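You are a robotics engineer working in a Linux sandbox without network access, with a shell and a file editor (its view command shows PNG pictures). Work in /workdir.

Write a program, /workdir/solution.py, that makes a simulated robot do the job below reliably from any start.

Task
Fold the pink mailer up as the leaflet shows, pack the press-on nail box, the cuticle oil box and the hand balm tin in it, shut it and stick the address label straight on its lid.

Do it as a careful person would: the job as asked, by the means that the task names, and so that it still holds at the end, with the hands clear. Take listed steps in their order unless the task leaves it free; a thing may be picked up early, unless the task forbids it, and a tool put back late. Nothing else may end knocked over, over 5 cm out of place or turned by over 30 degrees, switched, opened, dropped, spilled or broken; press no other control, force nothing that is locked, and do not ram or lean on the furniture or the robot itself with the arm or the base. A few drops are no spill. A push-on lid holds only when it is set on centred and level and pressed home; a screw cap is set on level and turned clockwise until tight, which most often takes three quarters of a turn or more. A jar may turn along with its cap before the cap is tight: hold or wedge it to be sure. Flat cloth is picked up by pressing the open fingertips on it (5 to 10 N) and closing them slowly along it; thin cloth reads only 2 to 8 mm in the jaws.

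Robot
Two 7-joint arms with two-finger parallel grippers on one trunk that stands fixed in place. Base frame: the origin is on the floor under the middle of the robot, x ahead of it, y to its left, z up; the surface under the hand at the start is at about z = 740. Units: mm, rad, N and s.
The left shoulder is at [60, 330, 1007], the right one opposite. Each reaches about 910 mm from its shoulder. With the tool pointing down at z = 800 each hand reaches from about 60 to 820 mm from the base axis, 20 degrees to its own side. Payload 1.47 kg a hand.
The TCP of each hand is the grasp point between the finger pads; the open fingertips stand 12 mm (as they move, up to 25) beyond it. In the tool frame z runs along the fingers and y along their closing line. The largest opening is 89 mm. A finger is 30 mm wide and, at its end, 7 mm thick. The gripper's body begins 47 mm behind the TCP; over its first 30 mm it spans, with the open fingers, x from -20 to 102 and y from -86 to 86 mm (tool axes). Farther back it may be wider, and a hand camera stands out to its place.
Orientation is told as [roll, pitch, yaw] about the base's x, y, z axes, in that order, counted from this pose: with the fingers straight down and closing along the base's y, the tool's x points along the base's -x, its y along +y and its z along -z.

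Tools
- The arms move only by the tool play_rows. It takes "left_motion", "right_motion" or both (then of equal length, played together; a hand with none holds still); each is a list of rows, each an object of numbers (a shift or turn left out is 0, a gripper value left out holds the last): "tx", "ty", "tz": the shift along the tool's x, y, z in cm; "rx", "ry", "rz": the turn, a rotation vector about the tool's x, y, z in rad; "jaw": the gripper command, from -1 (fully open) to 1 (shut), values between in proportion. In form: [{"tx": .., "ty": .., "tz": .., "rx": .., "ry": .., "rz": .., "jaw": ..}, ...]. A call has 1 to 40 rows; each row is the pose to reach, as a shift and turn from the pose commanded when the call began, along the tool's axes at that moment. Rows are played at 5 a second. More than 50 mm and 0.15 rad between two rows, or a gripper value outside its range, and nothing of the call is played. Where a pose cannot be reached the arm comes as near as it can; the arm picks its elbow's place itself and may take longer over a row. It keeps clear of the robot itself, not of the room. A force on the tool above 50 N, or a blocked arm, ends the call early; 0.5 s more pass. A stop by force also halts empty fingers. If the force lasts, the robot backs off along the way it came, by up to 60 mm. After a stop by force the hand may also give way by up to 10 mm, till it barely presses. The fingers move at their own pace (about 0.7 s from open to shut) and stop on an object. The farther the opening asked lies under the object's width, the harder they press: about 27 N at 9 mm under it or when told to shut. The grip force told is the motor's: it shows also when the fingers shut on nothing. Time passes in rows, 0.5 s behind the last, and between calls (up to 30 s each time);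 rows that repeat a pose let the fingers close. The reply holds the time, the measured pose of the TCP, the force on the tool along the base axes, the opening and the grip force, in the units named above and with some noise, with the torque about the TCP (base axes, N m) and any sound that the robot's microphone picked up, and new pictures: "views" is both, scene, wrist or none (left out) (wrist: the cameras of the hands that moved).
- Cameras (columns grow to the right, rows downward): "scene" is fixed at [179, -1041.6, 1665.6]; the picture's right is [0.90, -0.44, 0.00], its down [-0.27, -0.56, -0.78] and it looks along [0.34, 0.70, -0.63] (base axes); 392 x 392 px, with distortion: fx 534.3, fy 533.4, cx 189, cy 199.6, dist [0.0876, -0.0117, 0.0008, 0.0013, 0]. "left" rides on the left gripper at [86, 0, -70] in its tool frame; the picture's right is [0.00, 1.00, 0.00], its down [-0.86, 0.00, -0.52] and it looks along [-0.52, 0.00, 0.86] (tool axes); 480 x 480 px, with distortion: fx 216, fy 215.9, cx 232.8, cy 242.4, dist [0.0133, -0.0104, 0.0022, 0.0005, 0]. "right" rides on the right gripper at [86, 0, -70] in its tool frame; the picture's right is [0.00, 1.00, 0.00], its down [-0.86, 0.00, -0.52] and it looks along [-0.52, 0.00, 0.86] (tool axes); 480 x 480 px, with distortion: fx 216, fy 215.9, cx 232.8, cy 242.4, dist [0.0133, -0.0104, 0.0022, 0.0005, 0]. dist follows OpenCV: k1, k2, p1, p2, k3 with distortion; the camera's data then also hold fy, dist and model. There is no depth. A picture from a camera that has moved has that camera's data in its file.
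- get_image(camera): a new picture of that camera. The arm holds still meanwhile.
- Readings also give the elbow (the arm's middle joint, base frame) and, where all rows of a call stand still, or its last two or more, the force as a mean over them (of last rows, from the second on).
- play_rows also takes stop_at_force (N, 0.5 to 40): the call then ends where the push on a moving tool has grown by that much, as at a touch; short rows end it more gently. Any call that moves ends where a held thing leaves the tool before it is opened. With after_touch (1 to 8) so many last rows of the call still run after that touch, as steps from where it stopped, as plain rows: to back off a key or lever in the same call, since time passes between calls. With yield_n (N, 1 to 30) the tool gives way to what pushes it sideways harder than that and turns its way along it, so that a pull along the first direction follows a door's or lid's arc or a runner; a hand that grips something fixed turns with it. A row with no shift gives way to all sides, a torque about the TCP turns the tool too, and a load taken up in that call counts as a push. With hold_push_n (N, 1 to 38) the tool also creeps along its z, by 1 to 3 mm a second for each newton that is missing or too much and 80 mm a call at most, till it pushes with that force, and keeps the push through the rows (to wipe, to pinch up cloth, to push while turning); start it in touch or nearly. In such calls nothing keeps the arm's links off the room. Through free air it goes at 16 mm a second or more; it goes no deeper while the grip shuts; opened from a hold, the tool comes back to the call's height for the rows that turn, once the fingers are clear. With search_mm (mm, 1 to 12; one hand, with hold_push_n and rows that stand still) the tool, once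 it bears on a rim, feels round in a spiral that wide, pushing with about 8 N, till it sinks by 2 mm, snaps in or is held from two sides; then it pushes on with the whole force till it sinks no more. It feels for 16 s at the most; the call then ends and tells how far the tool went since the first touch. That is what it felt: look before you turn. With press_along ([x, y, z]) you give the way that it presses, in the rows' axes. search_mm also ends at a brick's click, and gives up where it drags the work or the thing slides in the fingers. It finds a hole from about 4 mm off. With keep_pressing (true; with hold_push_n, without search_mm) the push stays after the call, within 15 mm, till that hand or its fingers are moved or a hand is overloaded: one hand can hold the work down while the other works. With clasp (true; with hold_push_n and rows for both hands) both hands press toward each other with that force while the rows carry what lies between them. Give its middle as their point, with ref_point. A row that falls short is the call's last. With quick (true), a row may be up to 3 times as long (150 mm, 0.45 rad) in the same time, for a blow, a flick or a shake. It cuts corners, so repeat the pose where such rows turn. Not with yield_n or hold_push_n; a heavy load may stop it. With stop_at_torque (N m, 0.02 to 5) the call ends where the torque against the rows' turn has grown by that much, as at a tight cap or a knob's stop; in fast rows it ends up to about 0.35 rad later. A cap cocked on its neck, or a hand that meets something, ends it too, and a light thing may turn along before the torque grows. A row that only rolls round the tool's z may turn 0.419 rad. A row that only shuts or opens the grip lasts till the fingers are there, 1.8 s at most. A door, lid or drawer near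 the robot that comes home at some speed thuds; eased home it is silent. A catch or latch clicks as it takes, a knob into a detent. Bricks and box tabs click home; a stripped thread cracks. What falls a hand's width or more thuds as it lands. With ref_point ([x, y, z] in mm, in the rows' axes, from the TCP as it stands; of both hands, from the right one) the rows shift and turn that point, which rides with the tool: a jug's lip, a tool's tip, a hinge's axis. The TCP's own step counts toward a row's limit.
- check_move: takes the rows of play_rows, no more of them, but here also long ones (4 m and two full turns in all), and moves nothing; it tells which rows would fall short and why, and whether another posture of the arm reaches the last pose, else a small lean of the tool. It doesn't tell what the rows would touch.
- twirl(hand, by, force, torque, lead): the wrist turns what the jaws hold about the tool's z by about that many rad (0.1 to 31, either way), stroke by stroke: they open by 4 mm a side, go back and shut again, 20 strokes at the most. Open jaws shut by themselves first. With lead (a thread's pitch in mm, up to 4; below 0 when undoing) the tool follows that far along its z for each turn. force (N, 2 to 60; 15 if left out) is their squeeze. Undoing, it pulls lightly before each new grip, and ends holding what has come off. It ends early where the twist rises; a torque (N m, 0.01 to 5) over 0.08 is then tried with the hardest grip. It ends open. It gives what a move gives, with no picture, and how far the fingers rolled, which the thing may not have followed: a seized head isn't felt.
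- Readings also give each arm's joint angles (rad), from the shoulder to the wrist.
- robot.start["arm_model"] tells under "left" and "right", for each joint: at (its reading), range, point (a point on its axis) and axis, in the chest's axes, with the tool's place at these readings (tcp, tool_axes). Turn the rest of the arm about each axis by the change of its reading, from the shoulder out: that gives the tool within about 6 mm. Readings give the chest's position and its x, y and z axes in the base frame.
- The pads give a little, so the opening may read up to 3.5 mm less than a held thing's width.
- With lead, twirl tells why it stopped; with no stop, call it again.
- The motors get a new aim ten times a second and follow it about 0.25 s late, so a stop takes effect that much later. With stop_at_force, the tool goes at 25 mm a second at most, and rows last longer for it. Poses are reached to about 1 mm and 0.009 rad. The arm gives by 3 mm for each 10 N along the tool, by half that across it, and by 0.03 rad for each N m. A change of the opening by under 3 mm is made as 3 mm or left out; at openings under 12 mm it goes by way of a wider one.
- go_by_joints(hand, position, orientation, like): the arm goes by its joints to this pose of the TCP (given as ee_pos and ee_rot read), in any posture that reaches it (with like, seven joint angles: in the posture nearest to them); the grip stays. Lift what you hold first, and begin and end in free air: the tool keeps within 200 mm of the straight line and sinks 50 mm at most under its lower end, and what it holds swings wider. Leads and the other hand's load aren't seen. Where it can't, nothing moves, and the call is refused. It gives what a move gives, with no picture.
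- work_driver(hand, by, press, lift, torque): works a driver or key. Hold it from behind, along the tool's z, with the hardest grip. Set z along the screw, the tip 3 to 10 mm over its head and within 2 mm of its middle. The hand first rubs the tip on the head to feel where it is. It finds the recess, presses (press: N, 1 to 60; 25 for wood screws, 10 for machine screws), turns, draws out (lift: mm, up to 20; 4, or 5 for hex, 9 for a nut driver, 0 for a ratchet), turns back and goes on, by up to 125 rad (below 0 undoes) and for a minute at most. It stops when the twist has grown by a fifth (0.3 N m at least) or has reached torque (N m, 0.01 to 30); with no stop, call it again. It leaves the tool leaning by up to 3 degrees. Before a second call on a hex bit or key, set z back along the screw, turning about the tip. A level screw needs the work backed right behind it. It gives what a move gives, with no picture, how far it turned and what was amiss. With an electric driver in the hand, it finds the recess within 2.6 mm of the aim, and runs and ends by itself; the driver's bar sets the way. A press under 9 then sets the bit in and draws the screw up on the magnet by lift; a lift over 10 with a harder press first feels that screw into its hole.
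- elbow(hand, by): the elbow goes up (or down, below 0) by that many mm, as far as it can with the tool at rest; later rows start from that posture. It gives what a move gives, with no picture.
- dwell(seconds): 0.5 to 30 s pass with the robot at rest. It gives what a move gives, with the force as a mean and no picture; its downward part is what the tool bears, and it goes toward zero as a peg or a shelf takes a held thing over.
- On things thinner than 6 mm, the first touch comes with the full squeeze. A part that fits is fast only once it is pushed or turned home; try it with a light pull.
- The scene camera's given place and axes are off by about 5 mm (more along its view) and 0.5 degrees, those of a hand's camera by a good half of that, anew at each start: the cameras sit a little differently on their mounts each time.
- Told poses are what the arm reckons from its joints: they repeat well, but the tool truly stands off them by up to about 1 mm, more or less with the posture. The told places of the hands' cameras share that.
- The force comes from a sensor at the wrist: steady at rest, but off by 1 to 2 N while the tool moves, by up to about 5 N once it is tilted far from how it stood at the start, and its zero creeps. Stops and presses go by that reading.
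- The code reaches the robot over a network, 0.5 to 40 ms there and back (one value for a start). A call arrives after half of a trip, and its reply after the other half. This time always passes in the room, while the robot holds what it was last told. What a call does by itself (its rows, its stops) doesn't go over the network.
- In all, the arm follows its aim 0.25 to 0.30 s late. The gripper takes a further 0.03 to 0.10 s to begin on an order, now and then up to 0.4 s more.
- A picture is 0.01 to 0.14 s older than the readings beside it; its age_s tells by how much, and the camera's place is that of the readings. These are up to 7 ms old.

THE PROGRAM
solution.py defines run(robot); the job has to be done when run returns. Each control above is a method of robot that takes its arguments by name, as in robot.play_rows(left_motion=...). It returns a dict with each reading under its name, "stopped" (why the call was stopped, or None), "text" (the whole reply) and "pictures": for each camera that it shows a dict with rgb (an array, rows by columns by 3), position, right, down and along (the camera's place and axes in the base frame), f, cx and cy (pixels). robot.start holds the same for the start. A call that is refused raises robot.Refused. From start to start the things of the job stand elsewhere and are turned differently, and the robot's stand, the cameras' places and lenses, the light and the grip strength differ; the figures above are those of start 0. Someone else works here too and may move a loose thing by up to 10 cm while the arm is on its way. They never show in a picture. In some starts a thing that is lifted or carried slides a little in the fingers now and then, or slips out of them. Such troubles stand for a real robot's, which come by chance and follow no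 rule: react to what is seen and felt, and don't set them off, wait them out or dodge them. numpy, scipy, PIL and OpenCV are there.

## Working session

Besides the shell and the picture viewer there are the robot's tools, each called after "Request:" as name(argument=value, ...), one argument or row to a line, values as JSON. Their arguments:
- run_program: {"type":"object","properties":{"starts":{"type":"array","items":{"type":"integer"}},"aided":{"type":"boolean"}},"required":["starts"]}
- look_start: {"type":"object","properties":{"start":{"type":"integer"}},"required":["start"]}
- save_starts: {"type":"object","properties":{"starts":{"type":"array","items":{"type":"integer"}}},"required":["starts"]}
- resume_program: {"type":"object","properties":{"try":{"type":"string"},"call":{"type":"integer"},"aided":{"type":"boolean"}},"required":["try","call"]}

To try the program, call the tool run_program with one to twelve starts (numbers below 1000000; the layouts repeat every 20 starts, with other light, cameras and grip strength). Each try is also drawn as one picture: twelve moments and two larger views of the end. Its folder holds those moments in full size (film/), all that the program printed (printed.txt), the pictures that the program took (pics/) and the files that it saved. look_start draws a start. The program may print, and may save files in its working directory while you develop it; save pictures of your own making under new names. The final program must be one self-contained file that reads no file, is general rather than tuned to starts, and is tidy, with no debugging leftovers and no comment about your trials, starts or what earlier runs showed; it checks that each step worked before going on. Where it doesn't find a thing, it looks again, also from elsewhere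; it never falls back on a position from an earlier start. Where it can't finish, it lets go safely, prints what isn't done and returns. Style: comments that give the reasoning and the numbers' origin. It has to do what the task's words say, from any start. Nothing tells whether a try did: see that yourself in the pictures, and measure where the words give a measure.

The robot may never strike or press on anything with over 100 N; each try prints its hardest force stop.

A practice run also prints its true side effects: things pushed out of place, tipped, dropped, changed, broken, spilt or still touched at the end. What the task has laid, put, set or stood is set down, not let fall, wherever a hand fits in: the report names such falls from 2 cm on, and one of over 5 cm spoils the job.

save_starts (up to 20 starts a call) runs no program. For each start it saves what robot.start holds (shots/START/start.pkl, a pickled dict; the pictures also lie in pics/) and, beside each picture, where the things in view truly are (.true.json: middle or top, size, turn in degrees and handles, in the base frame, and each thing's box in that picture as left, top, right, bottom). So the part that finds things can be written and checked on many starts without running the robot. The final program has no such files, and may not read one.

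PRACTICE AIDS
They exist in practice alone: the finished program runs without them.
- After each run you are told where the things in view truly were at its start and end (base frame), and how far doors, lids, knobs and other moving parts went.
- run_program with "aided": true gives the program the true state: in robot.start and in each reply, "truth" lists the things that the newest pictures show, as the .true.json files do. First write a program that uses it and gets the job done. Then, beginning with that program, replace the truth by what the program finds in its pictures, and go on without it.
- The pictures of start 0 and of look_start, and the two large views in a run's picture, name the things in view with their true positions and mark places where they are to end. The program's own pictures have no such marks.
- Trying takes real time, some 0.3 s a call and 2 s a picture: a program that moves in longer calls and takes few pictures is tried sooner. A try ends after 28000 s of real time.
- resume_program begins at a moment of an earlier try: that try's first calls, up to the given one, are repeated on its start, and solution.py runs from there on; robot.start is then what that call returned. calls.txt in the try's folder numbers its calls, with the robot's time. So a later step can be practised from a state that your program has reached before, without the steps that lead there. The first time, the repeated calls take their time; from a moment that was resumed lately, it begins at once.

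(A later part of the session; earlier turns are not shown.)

```bash
cd /workdir && ls && wc -l src/*.py && cat mk.py && cat sub_helpers.py
```

```text
bw.py
cam.py
crop.py
cum.py
dev.py
dry.py
dry.sh
drysum.py
dv.py
edges.json
edges.py
exp.py
f.sh
geo.py
goods_in.py
jm.py
kin.py
lc.py
lg.sh
lib0.py
m_exp.py
m_exp_full.py
m_fw.py
m_label_exp.py
m_survey.py
mk.py
mont.py
ov.py
pic.py
pics
pr.sh
rolls.py
runs
shots
side2d.py
solution.py
sq.py
src
src_071
src_074
start0
sub_helpers.py
t_afresh.py
t_ears.py
t_edge.py
t_packed.py
truth.py
v
x_cal.py
zoom.py
  284 src/a_base.py
  213 src/b_vision.py
  102 src/c_models.py
  179 src/d_bench.py
  379 src/e_fold.py
  141 src/f_pack.py
  173 src/g_shut.py
  125 src/h_label.py
   39 src/y_main.py
   87 src/z_dev.py
 1722 total
import sys,glob,pickle
# mk.py [final] | [last=N] [try step]
a=sys.argv[1:]
parts=sorted(glob.glob('/workdir/src/[a-y]_*.py')); s=''.join(open(f).read() for f in parts)
if a[:1]!=['final']:
    d=open('/workdir/src/z_dev.py').read()
    for x in [x for x in a if x.startswith('last=')]: d=d.replace('LAST = None','LAST = '+x[5:]); a.remove(x)
    if 'exp' in a: a.remove('exp'); d=d.replace('_run = run\n',open('/workdir/exp.py').read()+'_run = run\n')
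    if a:
        run=sorted(glob.glob('/workdir/runs/%s*'%a[0]))[-1]; st=pickle.load(open(run+'/states.pkl','rb'))[int(a[1])]
        d=d.replace('#RESUME','RESUME = %r'%st); print(run,'call',pickle.loads(st)[1])
    s+=d
open('/workdir/solution.py','w').write(s); compile(s,'s','exec')
def sub(f,a,b,n=1):
    f='/workdir/src/'+f if '/' not in f else f
    s=open(f).read(); assert s.count(a)>=1,(f,a); assert n==0 or s.count(a)==n,(f,a,s.count(a)); open(f,'w').write(s.replace(a,b))
def cut(f,a,b,new):
    """replace from the start of a up to (not including) b"""
    f='/workdir/src/'+f; s=open(f).read(); i=s.index(a); j=s.index(b,i+1) if b else len(s); open(f,'w').write(s[:i]+new+s[j:])
```

```bash
cd /workdir && cat src/a_base.py src/y_main.py src/z_dev.py
```

```text
import re
from contextlib import suppress
from typing import NamedTuple, Optional

import cv2
import numpy as np
from scipy.spatial.transform import Rotation

X, Y, Z = np.eye(3)
LEFT, RIGHT = -1, 1                      # a side is also the sign of u on that side of the mailer
NAME = {LEFT: "left", RIGHT: "right"}


class Trouble(Exception):
    """A step did not work and there is no way left to mend it."""


class Slipped(Trouble):
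    """What was being carried has left the fingers."""

    def __init__(self):
        super().__init__("the thing in the hand slipped out")


# ---------------------------------------------------------------- geometry

def vec(*parts):
    return np.array(parts, float)


def unit(v):
    return np.asarray(v, float) / np.linalg.norm(v)


def cos_sin(deg):
    return np.cos(np.radians(deg)), np.sin(np.radians(deg))


def rot(axis, deg):
    return cv2.Rodrigues(unit(axis) * np.radians(deg))[0]


def rotvec(R):
    return Rotation.from_matrix(R).as_rotvec()


def aim(along, camera_side):
    """Tool axes with the fingers pointing `along` and the camera towards `camera_side`."""
    z = unit(along)
    x = unit(camera_side - z * (z @ camera_side))
    return np.c_[x, np.cross(z, x), z]


DOWN = aim(-Z, -X)                       # the orientation that the robot calls [0, 0, 0]
OPEN = 89.0
WRIST = 247.0                            # from the TCP back to the wrist
REACH = 340.0, 680.0                     # from the shoulder to the wrist, with a margin to both ends


def upright(side, yaw):
    """Fingers down, with the camera towards the robot (0), the other hand (90) or outwards (270)."""
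    return rot(Z, -side * yaw) @ DOWN


def tip_length(gap):
    """How far the fingertips stand beyond the TCP: they swing on 58.8 mm links, 25 at the most."""
    return 25.0 - 58.8 + np.sqrt(58.8 ** 2 - (gap / 2 - 8) ** 2)


class Pose(NamedTuple):
    """A pose of the TCP and the opening to ask for (None leaves the fingers alone)."""
    p: np.ndarray
    R: np.ndarray
    gap: Optional[float] = None

    def shifted(self, by):
        return self._replace(p=self.p + by)

    def raised(self, mm):
        return self.shifted(Z * mm)

    def backed(self, mm):
        return self.shifted(-self.R[:, 2] * mm)

    def opened(self, gap):
        return self._replace(gap=gap)

    def turned(self, axis, point, deg):
        R = rot(axis, deg)
        return Pose(point + R @ (self.p - point), R @ self.R, self.gap)


def tips_at(point, R, gap):
    """The pose that puts the middle between the fingertips at `point`."""
    return Pose(np.asarray(point, float) - R[:, 2] * tip_length(gap), R, gap)


class Frame:
    """A level frame: origin and turn about the vertical. Calling it maps a pose to the base."""

    def __init__(self, origin, yaw):
        self.origin, self.yaw, self.R = np.asarray(origin, float), float(yaw), rot(Z, yaw)

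    def __call__(self, pose):
        return Pose(self.origin + self.R @ pose.p, self.R @ pose.R, pose.gap)

    def local(self, pose):
        return Pose(self.R.T @ (pose.p - self.origin), self.R.T @ pose.R, pose.gap)

    def point(self, *uvw):
        return self.origin + self.R @ vec(*uvw)

    def way(self, *uvw):
        return self.R @ vec(*uvw)


def between(keys, steps):
    """The rows of `keys` with `steps` equal steps from each to the next, without the first."""
    keys = np.array(keys, float)
    return [a + (b - a) * (i + 1) / steps for a, b in zip(keys, keys[1:]) for i in range(steps)]


# ---------------------------------------------------------------- the arms

class Arms:
    """Both arms, driven by absolute poses. Paths and goals are dicts keyed by side."""

    ROW_MM, ROW_RAD = 48.0, 0.145        # just inside what play_rows allows between two rows

    def __init__(self, robot):
        self.robot, self.reply, self.heard, self.carrying = robot, robot.start, "", None
        self.at = {side: self.measured(side) for side in NAME}
        chest, axes = vec(*robot.start["chest position"]), np.array(robot.start["chest axes"])
        self.shoulder = {side: chest + robot.start["arm_model"][NAME[side]]["point"][1] @ axes for side in NAME}

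    def reading(self, side, what):
        return np.array(self.reply[f"{NAME[side]}_{what}"], float)

    def measured(self, side):
        R = Rotation.from_euler("xyz", self.reading(side, "ee_rot")).as_matrix() @ DOWN
        return Pose(self.reading(side, "ee_pos"), R)

    def gap(self, side):
        return float(self.reading(side, "grip_width"))

    def take(self, reply):
        self.reply = reply
        self.heard += " ".join(line for line in reply["text"].split("\n") if "heard" in line)

    def rows(self, side, poses):
        start, rows = self.at[side], []
        for pose in poses:
            numbers = np.r_[start.R.T @ (pose.p - start.p) / 10, rotvec(start.R.T @ pose.R)]
            rows.append(dict(zip(("tx", "ty", "tz", "rx", "ry", "rz"), map(float, numbers))))
            if pose.gap is not None:
                rows[-1]["jaw"] = float(np.clip(1 - 2 * pose.gap / OPEN, -1, 1))
        return rows

    def subdivided(self, paths, mm, rad):
        out = {side: [self.at[side]] for side in paths}
        for goals in zip(*paths.values()):
            legs = [(out[side], out[side][-1], goal, rotvec(out[side][-1].R.T @ goal.R))
                    for side, goal in zip(paths, goals)]
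            n = max(max(np.linalg.norm(b.p - a.p) / mm, np.linalg.norm(turn) / rad, 1)
                    for _, a, b, turn in legs)
            n = int(np.ceil(n))
            for path, a, b, turn in legs:
                path += [Pose(a.p + (b.p - a.p) * t, a.R @ cv2.Rodrigues(turn * t)[0], b.gap)
                         for t in np.arange(1, n + 1) / n]
        return {side: path[1:] for side, path in out.items()}

    def play(self, paths, step=ROW_MM, **options):
        """Follow the paths. Returns True if a touch (stop_at_force) ended them early."""
        paths = self.subdivided(paths, step, self.ROW_RAD)
        while paths:
            part = {side: path[:40] for side, path in paths.items()}
            motions = {f"{NAME[side]}_motion": self.rows(side, path) for side, path in part.items()}
            self.take(self.robot.play_rows(**motions, **options))
            stopped, text = self.reply["stopped"], self.reply["text"]
            short = re.search(r"row (\d+): [^)]*short by ([\d.]+) mm", text)
            for side, path in part.items():
                lost = stopped or short or "hold_push_n" in options
                self.at[side] = self.measured(side) if lost else path[-1].opened(None)
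            for side in NAME:
                # A hand that gave way or crept has a new aim; once it is free, that is where it is.
                free = np.linalg.norm(self.reading(side, "force")) < 3
                if free and np.linalg.norm(self.measured(side).p - self.at[side].p) > 2.5:
                    self.at[side] = self.measured(side)
            done = 40
            if stopped and "held thing left" in stopped and self.carrying:
                raise Slipped()
            elif stopped and "held thing left" in stopped:
                # Card that springs off a finger also counts as a thing leaving the hand.
                done = int(re.search(r"stopped in row (\d+)", text).group(1)) - 1
            elif stopped and "stop_at_force" in options:
                return True
            elif stopped:
                raise Trouble(f"a move was stopped: {stopped}")
            elif short and float(short.group(2)) > 15:
                raise Trouble("a pose was out of reach")
            elif short:
                done = int(short.group(1))               # a row that falls short ends the call
            paths = {side: path[done:] for side, path in paths.items() if path[done:]}
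            paths = paths and self.subdivided(paths, self.ROW_MM, self.ROW_RAD)
        return False

    def move(self, side, *poses, **options):
        return self.play({side: poses}, **options)

    def grip(self, side, gap, rows=5):
        """Work the fingers in place and tell the opening at which they end."""
        self.move(side, *[self.at[side].opened(gap)] * rows)
        return self.gap(side)

    @staticmethod
    def lean_and_yaw(R, near):
        """Split an orientation into a lean from the vertical and the yaw nearest to `near`."""
        axis = np.cross(-Z, R[:, 2])
        lean = axis / max(np.linalg.norm(axis), 1e-9) * np.arctan2(np.linalg.norm(axis), -R[2, 2])
        level = cv2.Rodrigues(-lean)[0] @ R @ DOWN.T
        return lean, near + (np.degrees(np.arctan2(level[1, 0], level[0, 0])) - near + 180) % 360 - 180

    def fly(self, goals):
        """Go straight through free air, turning the way round that keeps the wrist off its stop.
        The last joint is at its middle with the camera pointing away from the shoulder, which over
        the table is a yaw of about 150 degrees for the left hand and -150 for the right."""
        ends = {}
        for side, goal in goals.items():
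            ends[side] = (self.at[side], *self.lean_and_yaw(self.at[side].R, -side * self.yaw(side)),
                          goal, *self.lean_and_yaw(goal.R, -side * 150))
        n = max(max(np.linalg.norm(b.p - a.p) / 45, 1,
                    np.hypot(np.linalg.norm(lean1 - lean0), np.radians(yaw1 - yaw0)) / 0.135)
                for a, lean0, yaw0, b, lean1, yaw1 in ends.values())
        n = int(np.ceil(n))
        self.play({side: [Pose(a.p + (b.p - a.p) * t,
                               cv2.Rodrigues(lean0 + (lean1 - lean0) * t)[0]
                               @ rot(Z, yaw0 + (yaw1 - yaw0) * t) @ DOWN, b.gap)
                          for t in np.arange(1, n + 1) / n]
                   for side, (a, lean0, yaw0, b, lean1, yaw1) in ends.items()})

    def yaw(self, side):
        """The hand's yaw, counted as in `upright`."""
        wrist = np.degrees(self.reading(side, "joint angles")[6])
        return -side * self.lean_and_yaw(self.at[side].R, -side * (150 + wrist))[1]

    def in_order(self, side, spread):
        """Rows drag the upper arm round, in the end against its stops. The elbow belongs over the line
        to the hand, or `spread` 35 degrees outwards, which the wrist needs to lean out with its camera
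        towards the robot."""
        angles = np.degrees(self.reading(side, "joint angles"))
        return abs(angles[2] - 90 * spread) < 30 and (angles[1] > 25 or not spread)

    def turn(self, side, yaw, spread=False):
        """Turn the upright hand in free air, and put the arm in order."""
        p = self.at[side].p
        inwards = side * np.degrees(np.arctan2(*(p - self.shoulder[side])[1::-1]))
        like = vec(inwards, 0, 0, np.degrees(self.reading(side, "joint angles")[3]), 0, 65, inwards + yaw - 180)
        like += spread * vec(-90, 35, 95, 0, -35, 7, 15)
        if not self.in_order(side, spread) or abs(self.yaw(side) - yaw) > 90:
            with suppress(self.robot.Refused):
                self.take(self.robot.go_by_joints(hand=NAME[side], position=p.tolist(), like=np.radians(like).tolist(),
                                                  orientation=[0.0, 0.0, float(np.radians(-side * yaw))]))
                self.at[side] = self.measured(side) if self.reply["stopped"] else Pose(p, upright(side, yaw))
        if abs(self.yaw(side) - yaw) > 1:
            self.fly({side: Pose(p, upright(side, yaw))})

    def eased(self, side, pose):
        """The pose, leant about its fingertips if the arm would be stretched or folded up."""
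        to_wrist = pose.backed(WRIST).p - self.shoulder[side]
        excess = np.linalg.norm(to_wrist) - np.clip(np.linalg.norm(to_wrist), *REACH)
        return pose.turned(np.cross(to_wrist, Z), pose.backed(-tip_length(pose.gap)).p,
                           max(np.degrees(excess / WRIST), -14))

    def press(self, side, newtons, keep=False):
        """Creep straight down until the hand pushes with that force."""
        along = [float(c) for c in self.at[side].R.T @ -Z]
        self.take(self.robot.play_rows(**{f"{NAME[side]}_motion": [{}] * 6}, hold_push_n=newtons,
                                       press_along=along, keep_pressing=keep))
        self.at[side] = self.measured(side)

    def ease(self, side):
        """Give way until the load is gone: the arm yields 0.3 mm/N along the tool, half that across."""
        R = self.at[side].R
        self.move(side, self.at[side].shifted(R @ (R.T @ self.reading(side, "force") * (0.15, 0.15, 0.3))))


# ---------------------------------------------------------------- the job

# Each step, and how many steps to go back if it goes wrong: a lid that won't go in points to flaps
# that aren't folded enough.
STEPS = [("find the things", Bench.survey, 0),
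         ("raise the front wall", raise_front_wall, 0),
         ("raise the back wall", crease_back_wall, 0),
         ("fold the left ears in", fold_left_ears, 0),
         ("fold the right ears in", fold_right_ears, 0),
         ("roll the left side wall", roll_left_side, 0),
         ("roll the right side wall", roll_right_side, 0),
         ("set the tray in place", place_tray, 0),
         ("pack the goods", pack_goods, 0),
         ("fold the lid's flaps", crease_lid, 0),
         ("shut the lid", shut_lid, 1),
         ("lay the label on", lay_label, 0),
         ("press the label down", rub_label, 0)]


def run(robot):
    bench, number, failures = Bench(robot), 0, [0] * len(STEPS)
    unsure = False
    while number < len(STEPS) and max(failures) < 3:
        name, step, back = STEPS[number]
        try:
            if unsure:
                bench.see_afresh()
            step(bench)
            number, unsure = number + 1, False
        except (Trouble, robot.Refused) as trouble:
            print(f"Could not {name}: {trouble}.")
            failures[number] += 1
            bench.clear_hands()
            number, unsure = number - back * (not unsure), number > 0
    bench.clear_hands()
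    if number < len(STEPS):
        print(f"Not done: {', '.join(name for name, _, _ in STEPS[number:])}.")


# ---- development only
import pickle, time, traceback
np.set_printoptions(precision=1, suppress=True, linewidth=170)
def log(*a):
    DEV.f.write(' '.join(map(str, a)) + '\n'); DEV.f.flush()
def short_angles(truth):
    return ' '.join(('%s=%.1f' if FINE else '%s=%.0f') % (''.join(w[0] for w in t['name'].split()[2:]).upper(), t['now']) for n, t in sorted(truth.items()) if 'now' in t and abs(t['now']) > 1.5)
class Logged:
    def __init__(s, r):
        s.r = r; s.start = r.start; s.Refused = r.Refused; s.n = 0; s.pics = 0; s.truth = {t['name']: t for t in r.start.get('truth', [])}; s.fresh = {}; s.f = open('log.txt', 'w')
    def __getattr__(s, name):
        def call(**kw):
            out = getattr(s.r, name)(**kw); s.n += 1
            s.fresh = {t['name']: t for t in out.get('truth', [])}; s.truth.update(s.fresh)
            notes = [l[:230] for l in out['text'].split('\n') if not l.startswith(('time', 'left_', 'right_', 'chest', 'left joints allow', 'right joints allow', 'stops so far', 'taken'))]
            where = '/'.join('%s:%d' % (f.name, f.lineno) for f in traceback.extract_stack()[:-1] if f.filename == traceback.extract_stack()[-1].filename and f.name not in ('run', 'play', 'move', 'call', 'w', '<listcomp>'))
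            if name == 'get_image':
                s.pics += 1; s.f.write('#%d picture %s\n' % (s.n, kw['camera'])); return out
            s.f.write('#%d %s t=%s %s %s %s %s\n' % (s.n, where, out.get('time'), name.replace('play_rows', ''), ''.join('%s%d' % (k[0], len(v)) for k, v in kw.items() if k.endswith('motion')), ' '.join('%s=%s' % (k, v) for k, v in kw.items() if not k.endswith('motion') and k != 'press_along'), ('!! ' + ' | '.join(notes)) if notes else ''))
            if 'left_ee_pos' in out:
                s.f.write('     ' + ''.join(' %s %s F%s w%.1f/%.0f q%s' % (h[0], np.array(out[h + '_ee_pos']).round().astype(int), np.array(out[h + '_force']).round().astype(int), out[h + '_grip_width'], out[h + '_finger_force'], np.degrees(out[h + '_joint angles']).round().astype(int)) for h in ('left', 'right')) + '\n')
            m = s.fresh.get('pink mailer')
            if s.fresh: s.f.write('      T %s %s\n' % (m and '(%d %d %d %d %d)' % (*m['centre'], m['yaw'], m['tilt']), short_angles(s.fresh)))
            s.f.flush()
            return out
        return call
_fit = fit
def fit(views, shape, model, free, colour, *a, **k):
    m, ag = _fit(views, shape, model, free, colour, *a, **k)
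    name = 'pink mailer' if shape is mailer_shape else getattr(getattr(shape, '__self__', None), 'name', 'address label'); t = DEV.truth.get(name)
    err = t and np.array([m['x'] - t['centre'][0], m['y'] - t['centre'][1], (m['yaw'] - t['yaw'] + 90) % 180 - 90])
    log('FIT', name, 'agree %.0f' % ag, 'like', round(float(likeness(views, shape(m), colour)), 2), [round(float(likeness([v], shape(m), colour)), 2) for v in views] if len(views) == 2 else '', ' '.join('%s=%.1f' % (k if isinstance(k, str) else k[0] + '%+d' % k[1], m[k]) for k in free), 'ERR', err, short_angles(DEV.truth) if shape is mailer_shape else '')
    DEV.fits.append((DEV.n, name, dict(m), [(v.position, v.mount.copy()) for v in views])) if hasattr(DEV, 'fits') else None
    return m, ag
_search = search
def search(views, shape, model, *a, **k):
    m, sc = _search(views, shape, model, *a, **k)
    name = 'pink mailer' if shape is mailer_shape else shape.__self__.name; t = DEV.truth.get(name)
    log('SEARCH', name, 'score %.2f' % sc, 'moved', np.array([m['x'] - model['x'], m['y'] - model['y']]), 'ERR', t and np.array([m['x'] - t['centre'][0], m['y'] - t['centre'][1], (m['yaw'] - t['yaw'] + 90) % 180 - 90]), t and (t['centre'], t.get('tilt')))
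    return m, sc
_ears = fold_ears
def fold_ears(bench, side):
    inspect = bench.inspect; seen = []
    bench.inspect = lambda *a, **k: seen.append(inspect(*a, **k)) or seen[-1]
    try: _ears(bench, side)
    finally:
        del bench.inspect
        if seen: log('EARS', side, [round(float(likeness(seen[-1][:1], mailer_shape({**bench.mailer, **ears(side, d)}), PINK)), 3) for d in (85, 0)])
_room = Bench.roomiest
def w(self, *a, **k):
    F = _room(self, *a, **k); log('ROOM', F.origin); return F
Bench.roomiest = w
RESUME = None; FINE = True
#RESUME
_run = run
class Enough(BaseException): pass
def run(robot):
    global DEV
    DEV = Logged(robot); DEV.__dict__['fits'] = []; states = {}; first = [0]
    if RESUME:
        first[0], DEV.n, st, at = pickle.loads(RESUME); init = Bench.__init__
        def w(bench, robot):
            init(bench, robot); bench.__dict__.update(st)
            bench.things = {b: st['things'][b.name] for b in GOODS + (LABEL,) if b.name in st['things']}
            bench.packed = [b for b in GOODS if b.name in st.get('packed', [])]; bench.arms.at = {s: Pose(*at[s]) for s in NAME}
        Bench.__init__ = w
    def wrap(number, name, step):
        def w(bench):
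            if number < first[0]: return
            first[0] = 0
            st = {k: v for k, v in bench.__dict__.items() if k not in ('robot', 'arms')}; st['things'] = {b.name: m for b, m in bench.things.items()}; st['packed'] = [b.name for b in bench.packed]
            states.setdefault(number, pickle.dumps((number, DEV.n, st, {s: tuple(p) for s, p in bench.arms.at.items()}))); pickle.dump(states, open('states.pkl', 'wb'))
            log('==== STEP', number, name, 'call', DEV.n)
            if number == LAST: raise Enough()
            try: step(bench)
            except (Trouble, robot.Refused) as e:
                print('TROUBLE in', number, 'call', DEV.n); log('TROUBLE', e); bench.look(LEFT, RIGHT); raise
            if number == 0: log('MOUNTS', bench.mounts, 'edge', bench.edge)
        return w
    STEPS[:] = [(name, wrap(i, name, step), back) for i, (name, step, back) in enumerate(STEPS)]
    try: _run(DEV); print('END')
    except Enough: print('ENOUGH')
    except Exception: print('CRASH', traceback.format_exc()[-600:])
    finally: pickle.dump(DEV.fits, open('fits.pkl', 'wb'))
LAST = None
```

```bash
cd /workdir && cat src/b_vision.py src/c_models.py
```

```text
# ---------------------------------------------------------------- seeing
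# Everything is found the same way. A model is a dict of numbers that a `shape` turns into flat
# faces, with their corners counter-clockwise as seen from outside. It is laid over the hand cameras'
# pictures: first coarsely by its colour, then to a fraction of a pixel by its outline on the table.

class Colour(NamedTuple):
    """A range of hue in degrees with the least saturation; no hue at all stands for white."""
    low: Optional[float] = None
    high: Optional[float] = None
    saturation: float = 0.0


WOOD, WHITE = Colour(18, 37, 0.3), Colour()
PINK, PURPLE = Colour(-18, 17, 0.16), Colour(-110, -35, 0.22)
YELLOW, TEAL = Colour(36, 60, 0.52), Colour(135, 200, 0.2)


class View:
    """One picture of a hand camera. `mount` is that camera's shift (mm) and turn (degrees) from
    its told place, in its own axes; all views of one camera share the array."""

    def __init__(self, picture, mount):
        self.camera, self.mount = picture, mount
        self.position = np.asarray(picture["position"], float)
        self.axes = np.array([picture["right"], picture["down"], picture["along"]], float)
        self.rgb = cv2.GaussianBlur(np.asarray(picture["rgb"], np.float32), (0, 0), 0.7)
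        self.rgb[int(picture["cy"] + 0.69 * picture["f"]):] = 1     # the gripper's own white body
        r, g, b = self.rgb.transpose(2, 0, 1)
        self.chroma = r - (g + b) / 2 + 0.866j * (g - b)
        self.hue = np.degrees(np.angle(self.chroma))
        self.value = self.rgb.max(2)
        self.saturation = 1 - self.rgb.min(2) / np.maximum(self.value, 1)

    def mask(self, colour):
        if colour.low is None:
            return (self.saturation < 0.24) & (self.value > 0.62 * np.percentile(self.value, 99.5))
        return (((self.hue - colour.low) % 360 < colour.high - colour.low)
                & (self.saturation > colour.saturation) & (self.value > 50))

    def votes(self, colour):
        """1 on the colour, -1 on the table, 0 on whatever may hide either."""
        return np.where(self.mask(colour), 1.0, -1.0 * self.mask(WOOD))

    def contrast(self, colour, region):
        """A picture that is low on the thing and high beside it. For a coloured thing it is the
        part of each pixel's colour across the thing's own hue: zero on the thing, on its grey cut
        edges and under glare, whatever the light."""
        if colour.low is None:
            return -self.rgb[..., 2]
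        own = np.angle(self.chroma[region].sum())
        return (self.chroma * np.exp(-1j * own)).imag * np.sign(np.sin(np.radians(28) - own))

    def project(self, points):
        q = (points - self.position) @ self.axes.T
        q = q @ cv2.Rodrigues(np.radians(self.mount[3:]))[0].T + self.mount[:3]
        x, y = (q[:, :2] / np.maximum(q[:, 2:], 15)).T
        k1, k2, p1, p2, k3 = self.camera["dist"]
        r2 = np.minimum(x * x + y * y, 2.5)              # the lens formula holds only in the picture
        radial = 1 + r2 * (k1 + r2 * (k2 + r2 * k3))
        xc, yc = np.clip(x, -1.3, 1.3), np.clip(y, -1.3, 1.3)
        xd = x * radial + 2 * p1 * xc * yc + p2 * (r2 + 2 * xc * xc)
        yd = y * radial + 2 * p2 * xc * yc + p1 * (r2 + 2 * yc * yc)
        f = self.camera["f"]
        return np.c_[f * xd + self.camera["cx"], self.camera.get("fy", f) * yd + self.camera["cy"]]

    def on_plane(self, image, centre, height, half, cell):
        """`image` as it lies on a level plane: rows along x, columns along y, 0 where unseen."""
        steps = np.arange(-half, half + 1) * cell
        x, y = np.meshgrid(centre[0] + steps, centre[1] + steps, indexing="ij")
        points = np.c_[x.ravel(), y.ravel(), np.full(x.size, height)]
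        return sample(image, self.project(points).reshape(*x.shape, 2))

    def sees(self, face):
        return np.cross(face, np.roll(face, -1, 0)).sum(0) @ (self.position - face[0]) > 0

    def silhouette(self, faces):
        mask = np.zeros(self.value.shape, np.uint8)
        for face in filter(self.sees, faces):
            cv2.fillPoly(mask, [np.round(self.project(face) * 16).astype(np.int32)], 1, shift=4)
        return mask


def sample(image, pixels):
    pixels = pixels.astype(np.float32)
    return cv2.remap(image.astype(np.float32), pixels[..., 0], pixels[..., 1], cv2.INTER_LINEAR)


def search(views, shape, model, colour, height, span, yaws, cell=3.0):
    """Slide and turn the model over the plane at `height`. Returns the best model and its score:
    1 if the colour fills its silhouette and there is none around it."""
    centre, best = (model["x"], model["y"]), (-1.0, model)
    corners = np.vstack(shape(model))
    own = int((np.hypot(*(corners[:, :2] - centre).T).max() + 25) / cell)
    half = own + int(span / cell)
    votes = np.array([view.on_plane(view.votes(colour), centre, height, half, cell) for view in views])
    seen = votes.sum(0) / np.maximum(np.abs(votes).sum(0), len(views) ** 0.5)
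    eye = views[0].position
    for yaw in yaws:
        inside = np.zeros((2 * own + 1, 2 * own + 1), np.uint8)
        for face in shape({**model, "yaw": yaw}):
            flat = eye + (face - eye) * ((height - eye[2]) / np.minimum(face[:, 2:] - eye[2], -20))
            cv2.fillPoly(inside, [np.round((flat[:, :2] - centre) / cell + own)[:, ::-1].astype(np.int32)], 1)
        ring = cv2.dilate(inside, np.ones((9, 9), np.uint8)) - inside
        weights = (inside / inside.sum() - ring / ring.sum()).astype(np.float32) / 2
        _, score, _, (j, i) = cv2.minMaxLoc(cv2.matchTemplate(seen, weights, cv2.TM_CCORR))
        if score > best[0]:
            best = score, {**model, "yaw": yaw, "x": centre[0] + (i + own - half) * cell,
                           "y": centre[1] + (j + own - half) * cell}
    return best[1], best[0]


def edge_points(faces, spacing):
    """Points along all edges, as a matrix that makes them from the corners, and one for the edges."""
    rows, first = [], 0
    for face in faces:
        for i, length in enumerate(np.linalg.norm(np.roll(face, -1, 0) - face, axis=1)):
            n = int(length / spacing + 0.7)
            rows += [(first + i, first + (i + 1) % len(face), (k + 0.5) / n) for k in range(n)]
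        first += len(face)
    a, b, t = np.array(rows).T
    start, end = np.eye(first)[a.astype(int)], np.eye(first)[b.astype(int)]
    return start + (end - start) * t[:, None], end - start


def find_outline(view, faces, mix, edges, colour, reach):
    """Look up to `reach` pixels to both sides of the model's outline for the true one. Returns which
    edge points have a match, the outward normals and the matches in the picture."""
    corners = np.vstack(faces)
    points = mix @ corners
    pixels = view.project(points)
    along = view.project(points + 0.01 * edges @ corners) - pixels
    normals = along[:, ::-1] * (1, -1) / np.maximum(np.linalg.norm(along, axis=1), 1e-9)[:, None]
    silhouette, own = view.silhouette(faces), view.mask(colour)
    cover = sample(silhouette, pixels[:, None] + vec(-1.8, 1.8)[:, None] * normals[:, None])
    normals *= np.where(cover[:, :1] > cover[:, 1:], 1, -1)
    in_sight = mix @ np.repeat([view.sees(face) for face in faces], [len(face) for face in faces]) > 0.5
    in_sight &= (pixels.min(1) > reach + 5) & (pixels.max(1) < len(own) - reach - 5)
    chosen = np.flatnonzero(in_sight & (np.abs(cover[:, 0] - cover[:, 1]) > 0.8))
    if not len(chosen) or not (own & (silhouette > 0)).any():
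        return chosen[:0], normals[:0], pixels[:0]
    steps = np.arange(-reach - 6, reach + 6.1, 0.5)
    lines = pixels[chosen, None] + steps[:, None] * normals[chosen, None]
    level = sample(view.contrast(colour, own & (silhouette > 0)), lines)
    inner = sample(own, lines) > 0.5
    outer = sample(~own if colour.low is None else view.mask(WOOD) & ~own, lines) > 0.5

    def beside(a, by):
        return a[:, 12 + by:len(steps) - 12 + by]

    # An edge has the thing within 6 pixels on one side and the table on the other. The fingers and
    # the other hand are neither, so what they hide drops out.
    rise = (beside(level, 2) - beside(level, -2)) * (beside(outer, 5) & beside(outer, 8)
                                                     & (beside(inner, -5) | beside(inner, -11)))
    peak = rise.argmax(1)
    near = np.take_along_axis(np.gradient(level, axis=1), peak[:, None] + np.arange(8, 17), 1)
    near = np.maximum(near - 0.25 * near.max(1, keepdims=True), 0) + 1e-9
    offset = steps[peak + 12] + near @ np.arange(-4, 5) / near.sum(1) / 2
    found = rise.max(1) > 3
    chosen = chosen[found]
    return chosen, normals[chosen], pixels[chosen] + offset[found, None] * normals[chosen]


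def fit(views, shape, model, free, colour, mounts=(), spacing=6.0, reaches=(10, 6, 3, 2, 2)):
    """Fit the numbers named in `free` (name: how far off it may be), and the given camera mounts,
    to the outline. Returns the model and the length of outline, in mm a view, that agrees with it."""
    names = list(free)
    spread = np.r_[list(free.values()), [2, 2, 4, 0.3, 0.3, 0.3] * len(mounts)]
    prior = np.r_[[model[name] for name in names], np.zeros(6 * len(mounts))]
    x = np.concatenate([prior[:len(names)], *mounts])

    def applied(x):
        for mount, values in zip(mounts, x[len(names):].reshape(-1, 6)):
            mount[:] = values
        return {**model, **dict(zip(names, x))}

    def misses(x):
        corners = np.vstack(shape(applied(x)))
        return np.concatenate([((view.project(mix[chosen] @ corners) - pixels) * normals).sum(1)
                               for view, (chosen, normals, pixels) in zip(views, matches)])

    mix, edges = edge_points(shape(model), spacing)
    for reach in reaches:
        faces = shape(applied(x))
        matches = [find_outline(view, faces, mix, edges, colour, reach) for view in views]
        miss = misses(x)
        slopes = np.array([(misses(x + 0.01 * row) - miss) / 0.01 for row in np.eye(len(x))]).T
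        step = np.zeros(len(x))
        for scale in np.linspace(reach, 0.2 * reach + 0.2, 6):
            # Neighbouring points share their errors, so each counts as if 2 pixels uncertain.
            weights = 0.25 / (1 + ((miss + slopes @ step) / scale) ** 2)
            step = -np.linalg.solve(slopes.T * weights @ slopes + np.diag(spread ** -2.0),
                                    slopes.T @ (weights * miss) + (x - prior) / spread ** 2)
        x = x + step
    agreeing = (np.abs(misses(x)) < 1.0).sum()
    return applied(x), agreeing * spacing / len(views)


def likeness(views, faces, colour):
    """How well a silhouette and the patch of that colour under it agree: 1 at best. Walls in deep
    shade take on the table's colour, so only wood in the light counts against it. White may run on
    into glare or the robot's own arm, so it counts only near by."""
    both = either = 0
    for view in views:
        silhouette, own, wood = view.silhouette(faces) > 0, view.mask(colour), view.mask(WOOD)
        _, patches = cv2.connectedComponents(own.astype(np.uint8))
        own = np.isin(patches, patches[silhouette & own])
        if colour is WHITE:
            own &= cv2.dilate(silhouette.astype(np.uint8), np.ones((11, 11), np.uint8)) > 0
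        lit = wood & (view.value > 0.75 * np.median(np.append(view.value[wood], 0)))
        both, either = both + (own & silhouette).sum(), either + (own | silhouette & lit).sum()
    return both / max(either, 1)


# ---------------------------------------------------------------- the things
# The mailer's frame: origin on the table under the middle of its floor, u to the right, v towards
# the lid, w up. Sizes are those of the flat blank; creases turn about the middle of the card.

CARD = 2.6
MID = CARD / 2
WALL_V, BACK_V, LID_V = 59.0, 118.0, 232.0       # creases: front and back wall, lid, tuck flap
EAR_U, WING_U = 94.8, 87.5                       # creases of the ears and of the lid's wings
OUTER_U, TOP_U, INNER_U = 98.2, 157.4, 164.0     # the three creases of a double side wall
FRONT, BACK = -1, 1                              # the sign of v at that end

EAR = [(EAR_U, 61.2), (147, 61.2), (150, 64), (150, 100.3), (124.5, 113.9), (EAR_U, 116.3)]
WING = [(WING_U, 120), (100, 124), (114, 134), (126.3, 149), (137, 168), (137, 208.7), (WING_U, 226)]
FLAP = [(82.6, LID_V), (82.6, 268), (77, 278.5), (66, 285.5)]
INNER = [(INNER_U, 56.2), (221.3, 53.7), (221.3, 41), (224, 39), (224, 21), (221.3, 19)]
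FLAT = {"front": 0.0, "back": 0.0, "lid": 0.0, "flap": 0.0,
        **{(part, side): 0.0 for part in ("front ear", "back ear", "outer", "top", "inner", "wing")
           for side in NAME}}
LOCKED, SPRUNG = (90.0, 87.0, 93.0), (48.0, 45.0, 58.0)      # a rolled side wall that holds, or has let go


def side_wall(side, angles):
    return {(part, side): deg for part, deg in zip(("outer", "top", "inner"), angles)}


def ears(side, deg):
    return {("front ear", side): deg, ("back ear", side): deg}


def frame_of(model):
    return Frame((model["x"], model["y"], model["z"]), model["yaw"])


def mailer_shape(model):
    """Both faces of every panel, for a model with the mailer's place and its creases' angles. The
    cut edges are left out: they show the brown flutes and pass for the table."""
    faces = []

    def panel(parent, axis, through, deg, outline):
        R, point = rot(axis, deg), vec(*through, MID)
        placed = parent[0] @ R, parent[0] @ (point - R @ point) + parent[1]
        turn = int(np.sign(cv2.contourArea(np.float32(outline), oriented=True)))
        for w, corners in ((0, outline[::-turn]), (CARD, outline[::turn])):
            faces.append(np.c_[corners, np.full(len(corners), w)] @ placed[0].T + placed[1])
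        return placed

    def strip(u0, u1, v0, v1):
        return np.array([(u0, v0), (u1, v0), (u1, v1), (u0, v1)], float)

    frame = frame_of(model)
    floor = panel((frame.R, frame.origin), Z, (0, 0), 0, strip(-OUTER_U, OUTER_U, -WALL_V, WALL_V))
    front = panel(floor, -X, (0, -WALL_V), model["front"], strip(-EAR_U, EAR_U, -BACK_V, -WALL_V))
    back = panel(floor, X, (0, WALL_V), model["back"], strip(-EAR_U, EAR_U, WALL_V, BACK_V))
    lid = panel(back, X, (0, BACK_V), model["lid"], strip(-WING_U, WING_U, BACK_V, LID_V))
    panel(lid, X, (0, LID_V), model["flap"], np.r_[FLAP, FLAP[::-1] * vec(-1, 1)])
    for s in NAME:
        up, mirror = -s * Y, vec(s, 1)
        outer = panel(floor, up, (s * OUTER_U, 0), model["outer", s], strip(OUTER_U, TOP_U, -60.3, 60.3) * mirror)
        top = panel(outer, up, (s * TOP_U, 0), model["top", s], strip(TOP_U, INNER_U, -56.2, 56.2) * mirror)
        panel(top, up, (s * INNER_U, 0), model["inner", s], np.r_[INNER, INNER[::-1] * vec(1, -1)] * mirror)
        panel(front, up, (s * EAR_U, 0), model["front ear", s], EAR * vec(s, -1))
        panel(back, up, (s * EAR_U, 0), model["back ear", s], EAR * mirror)
        panel(lid, up, (s * WING_U, 0), model["wing", s], WING * mirror)
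    return faces


class Block(NamedTuple):
    """A thing that is an upright prism of one colour; its long side is its u axis."""
    name: str
    colour: Colour
    length: float
    width: float
    height: float
    round: bool = False

    def outline(self):
        if self.round:
            return np.c_[cos_sin(np.arange(0, 360, 18))] * self.width / 2
        return vec((1, 1), (-1, 1), (-1, -1), (1, -1)) * (self.length / 2, self.width / 2)

    def shape(self, model):
        frame = frame_of(model)
        foot = self.outline() @ frame.R[:, :2].T + frame.origin
        top = foot + Z * self.height
        sides = [vec(foot[i - 1], foot[i], top[i], top[i - 1]) for i in range(len(foot))]
        return [top] + (sides if self.height else [])

    def border(self, model):
        """Points all round its top."""
        top = self.shape(model)[0]
        return edge_points([top], 5)[0] @ top


NAILS = Block("press-on nail box", PURPLE, 85, 52, 17)
OIL = Block("cuticle oil box", YELLOW, 80, 26, 20)
TIN = Block("hand balm tin", TEAL, 50, 50, 18, round=True)
GOODS = NAILS, OIL, TIN
LABEL = Block("address label", WHITE, 96, 64, 0)
FEEDER = Block("label feeder", None, 120, 118, 75)
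FEEDER_BEHIND = 51.0                             # from the label's middle to the feeder's
```

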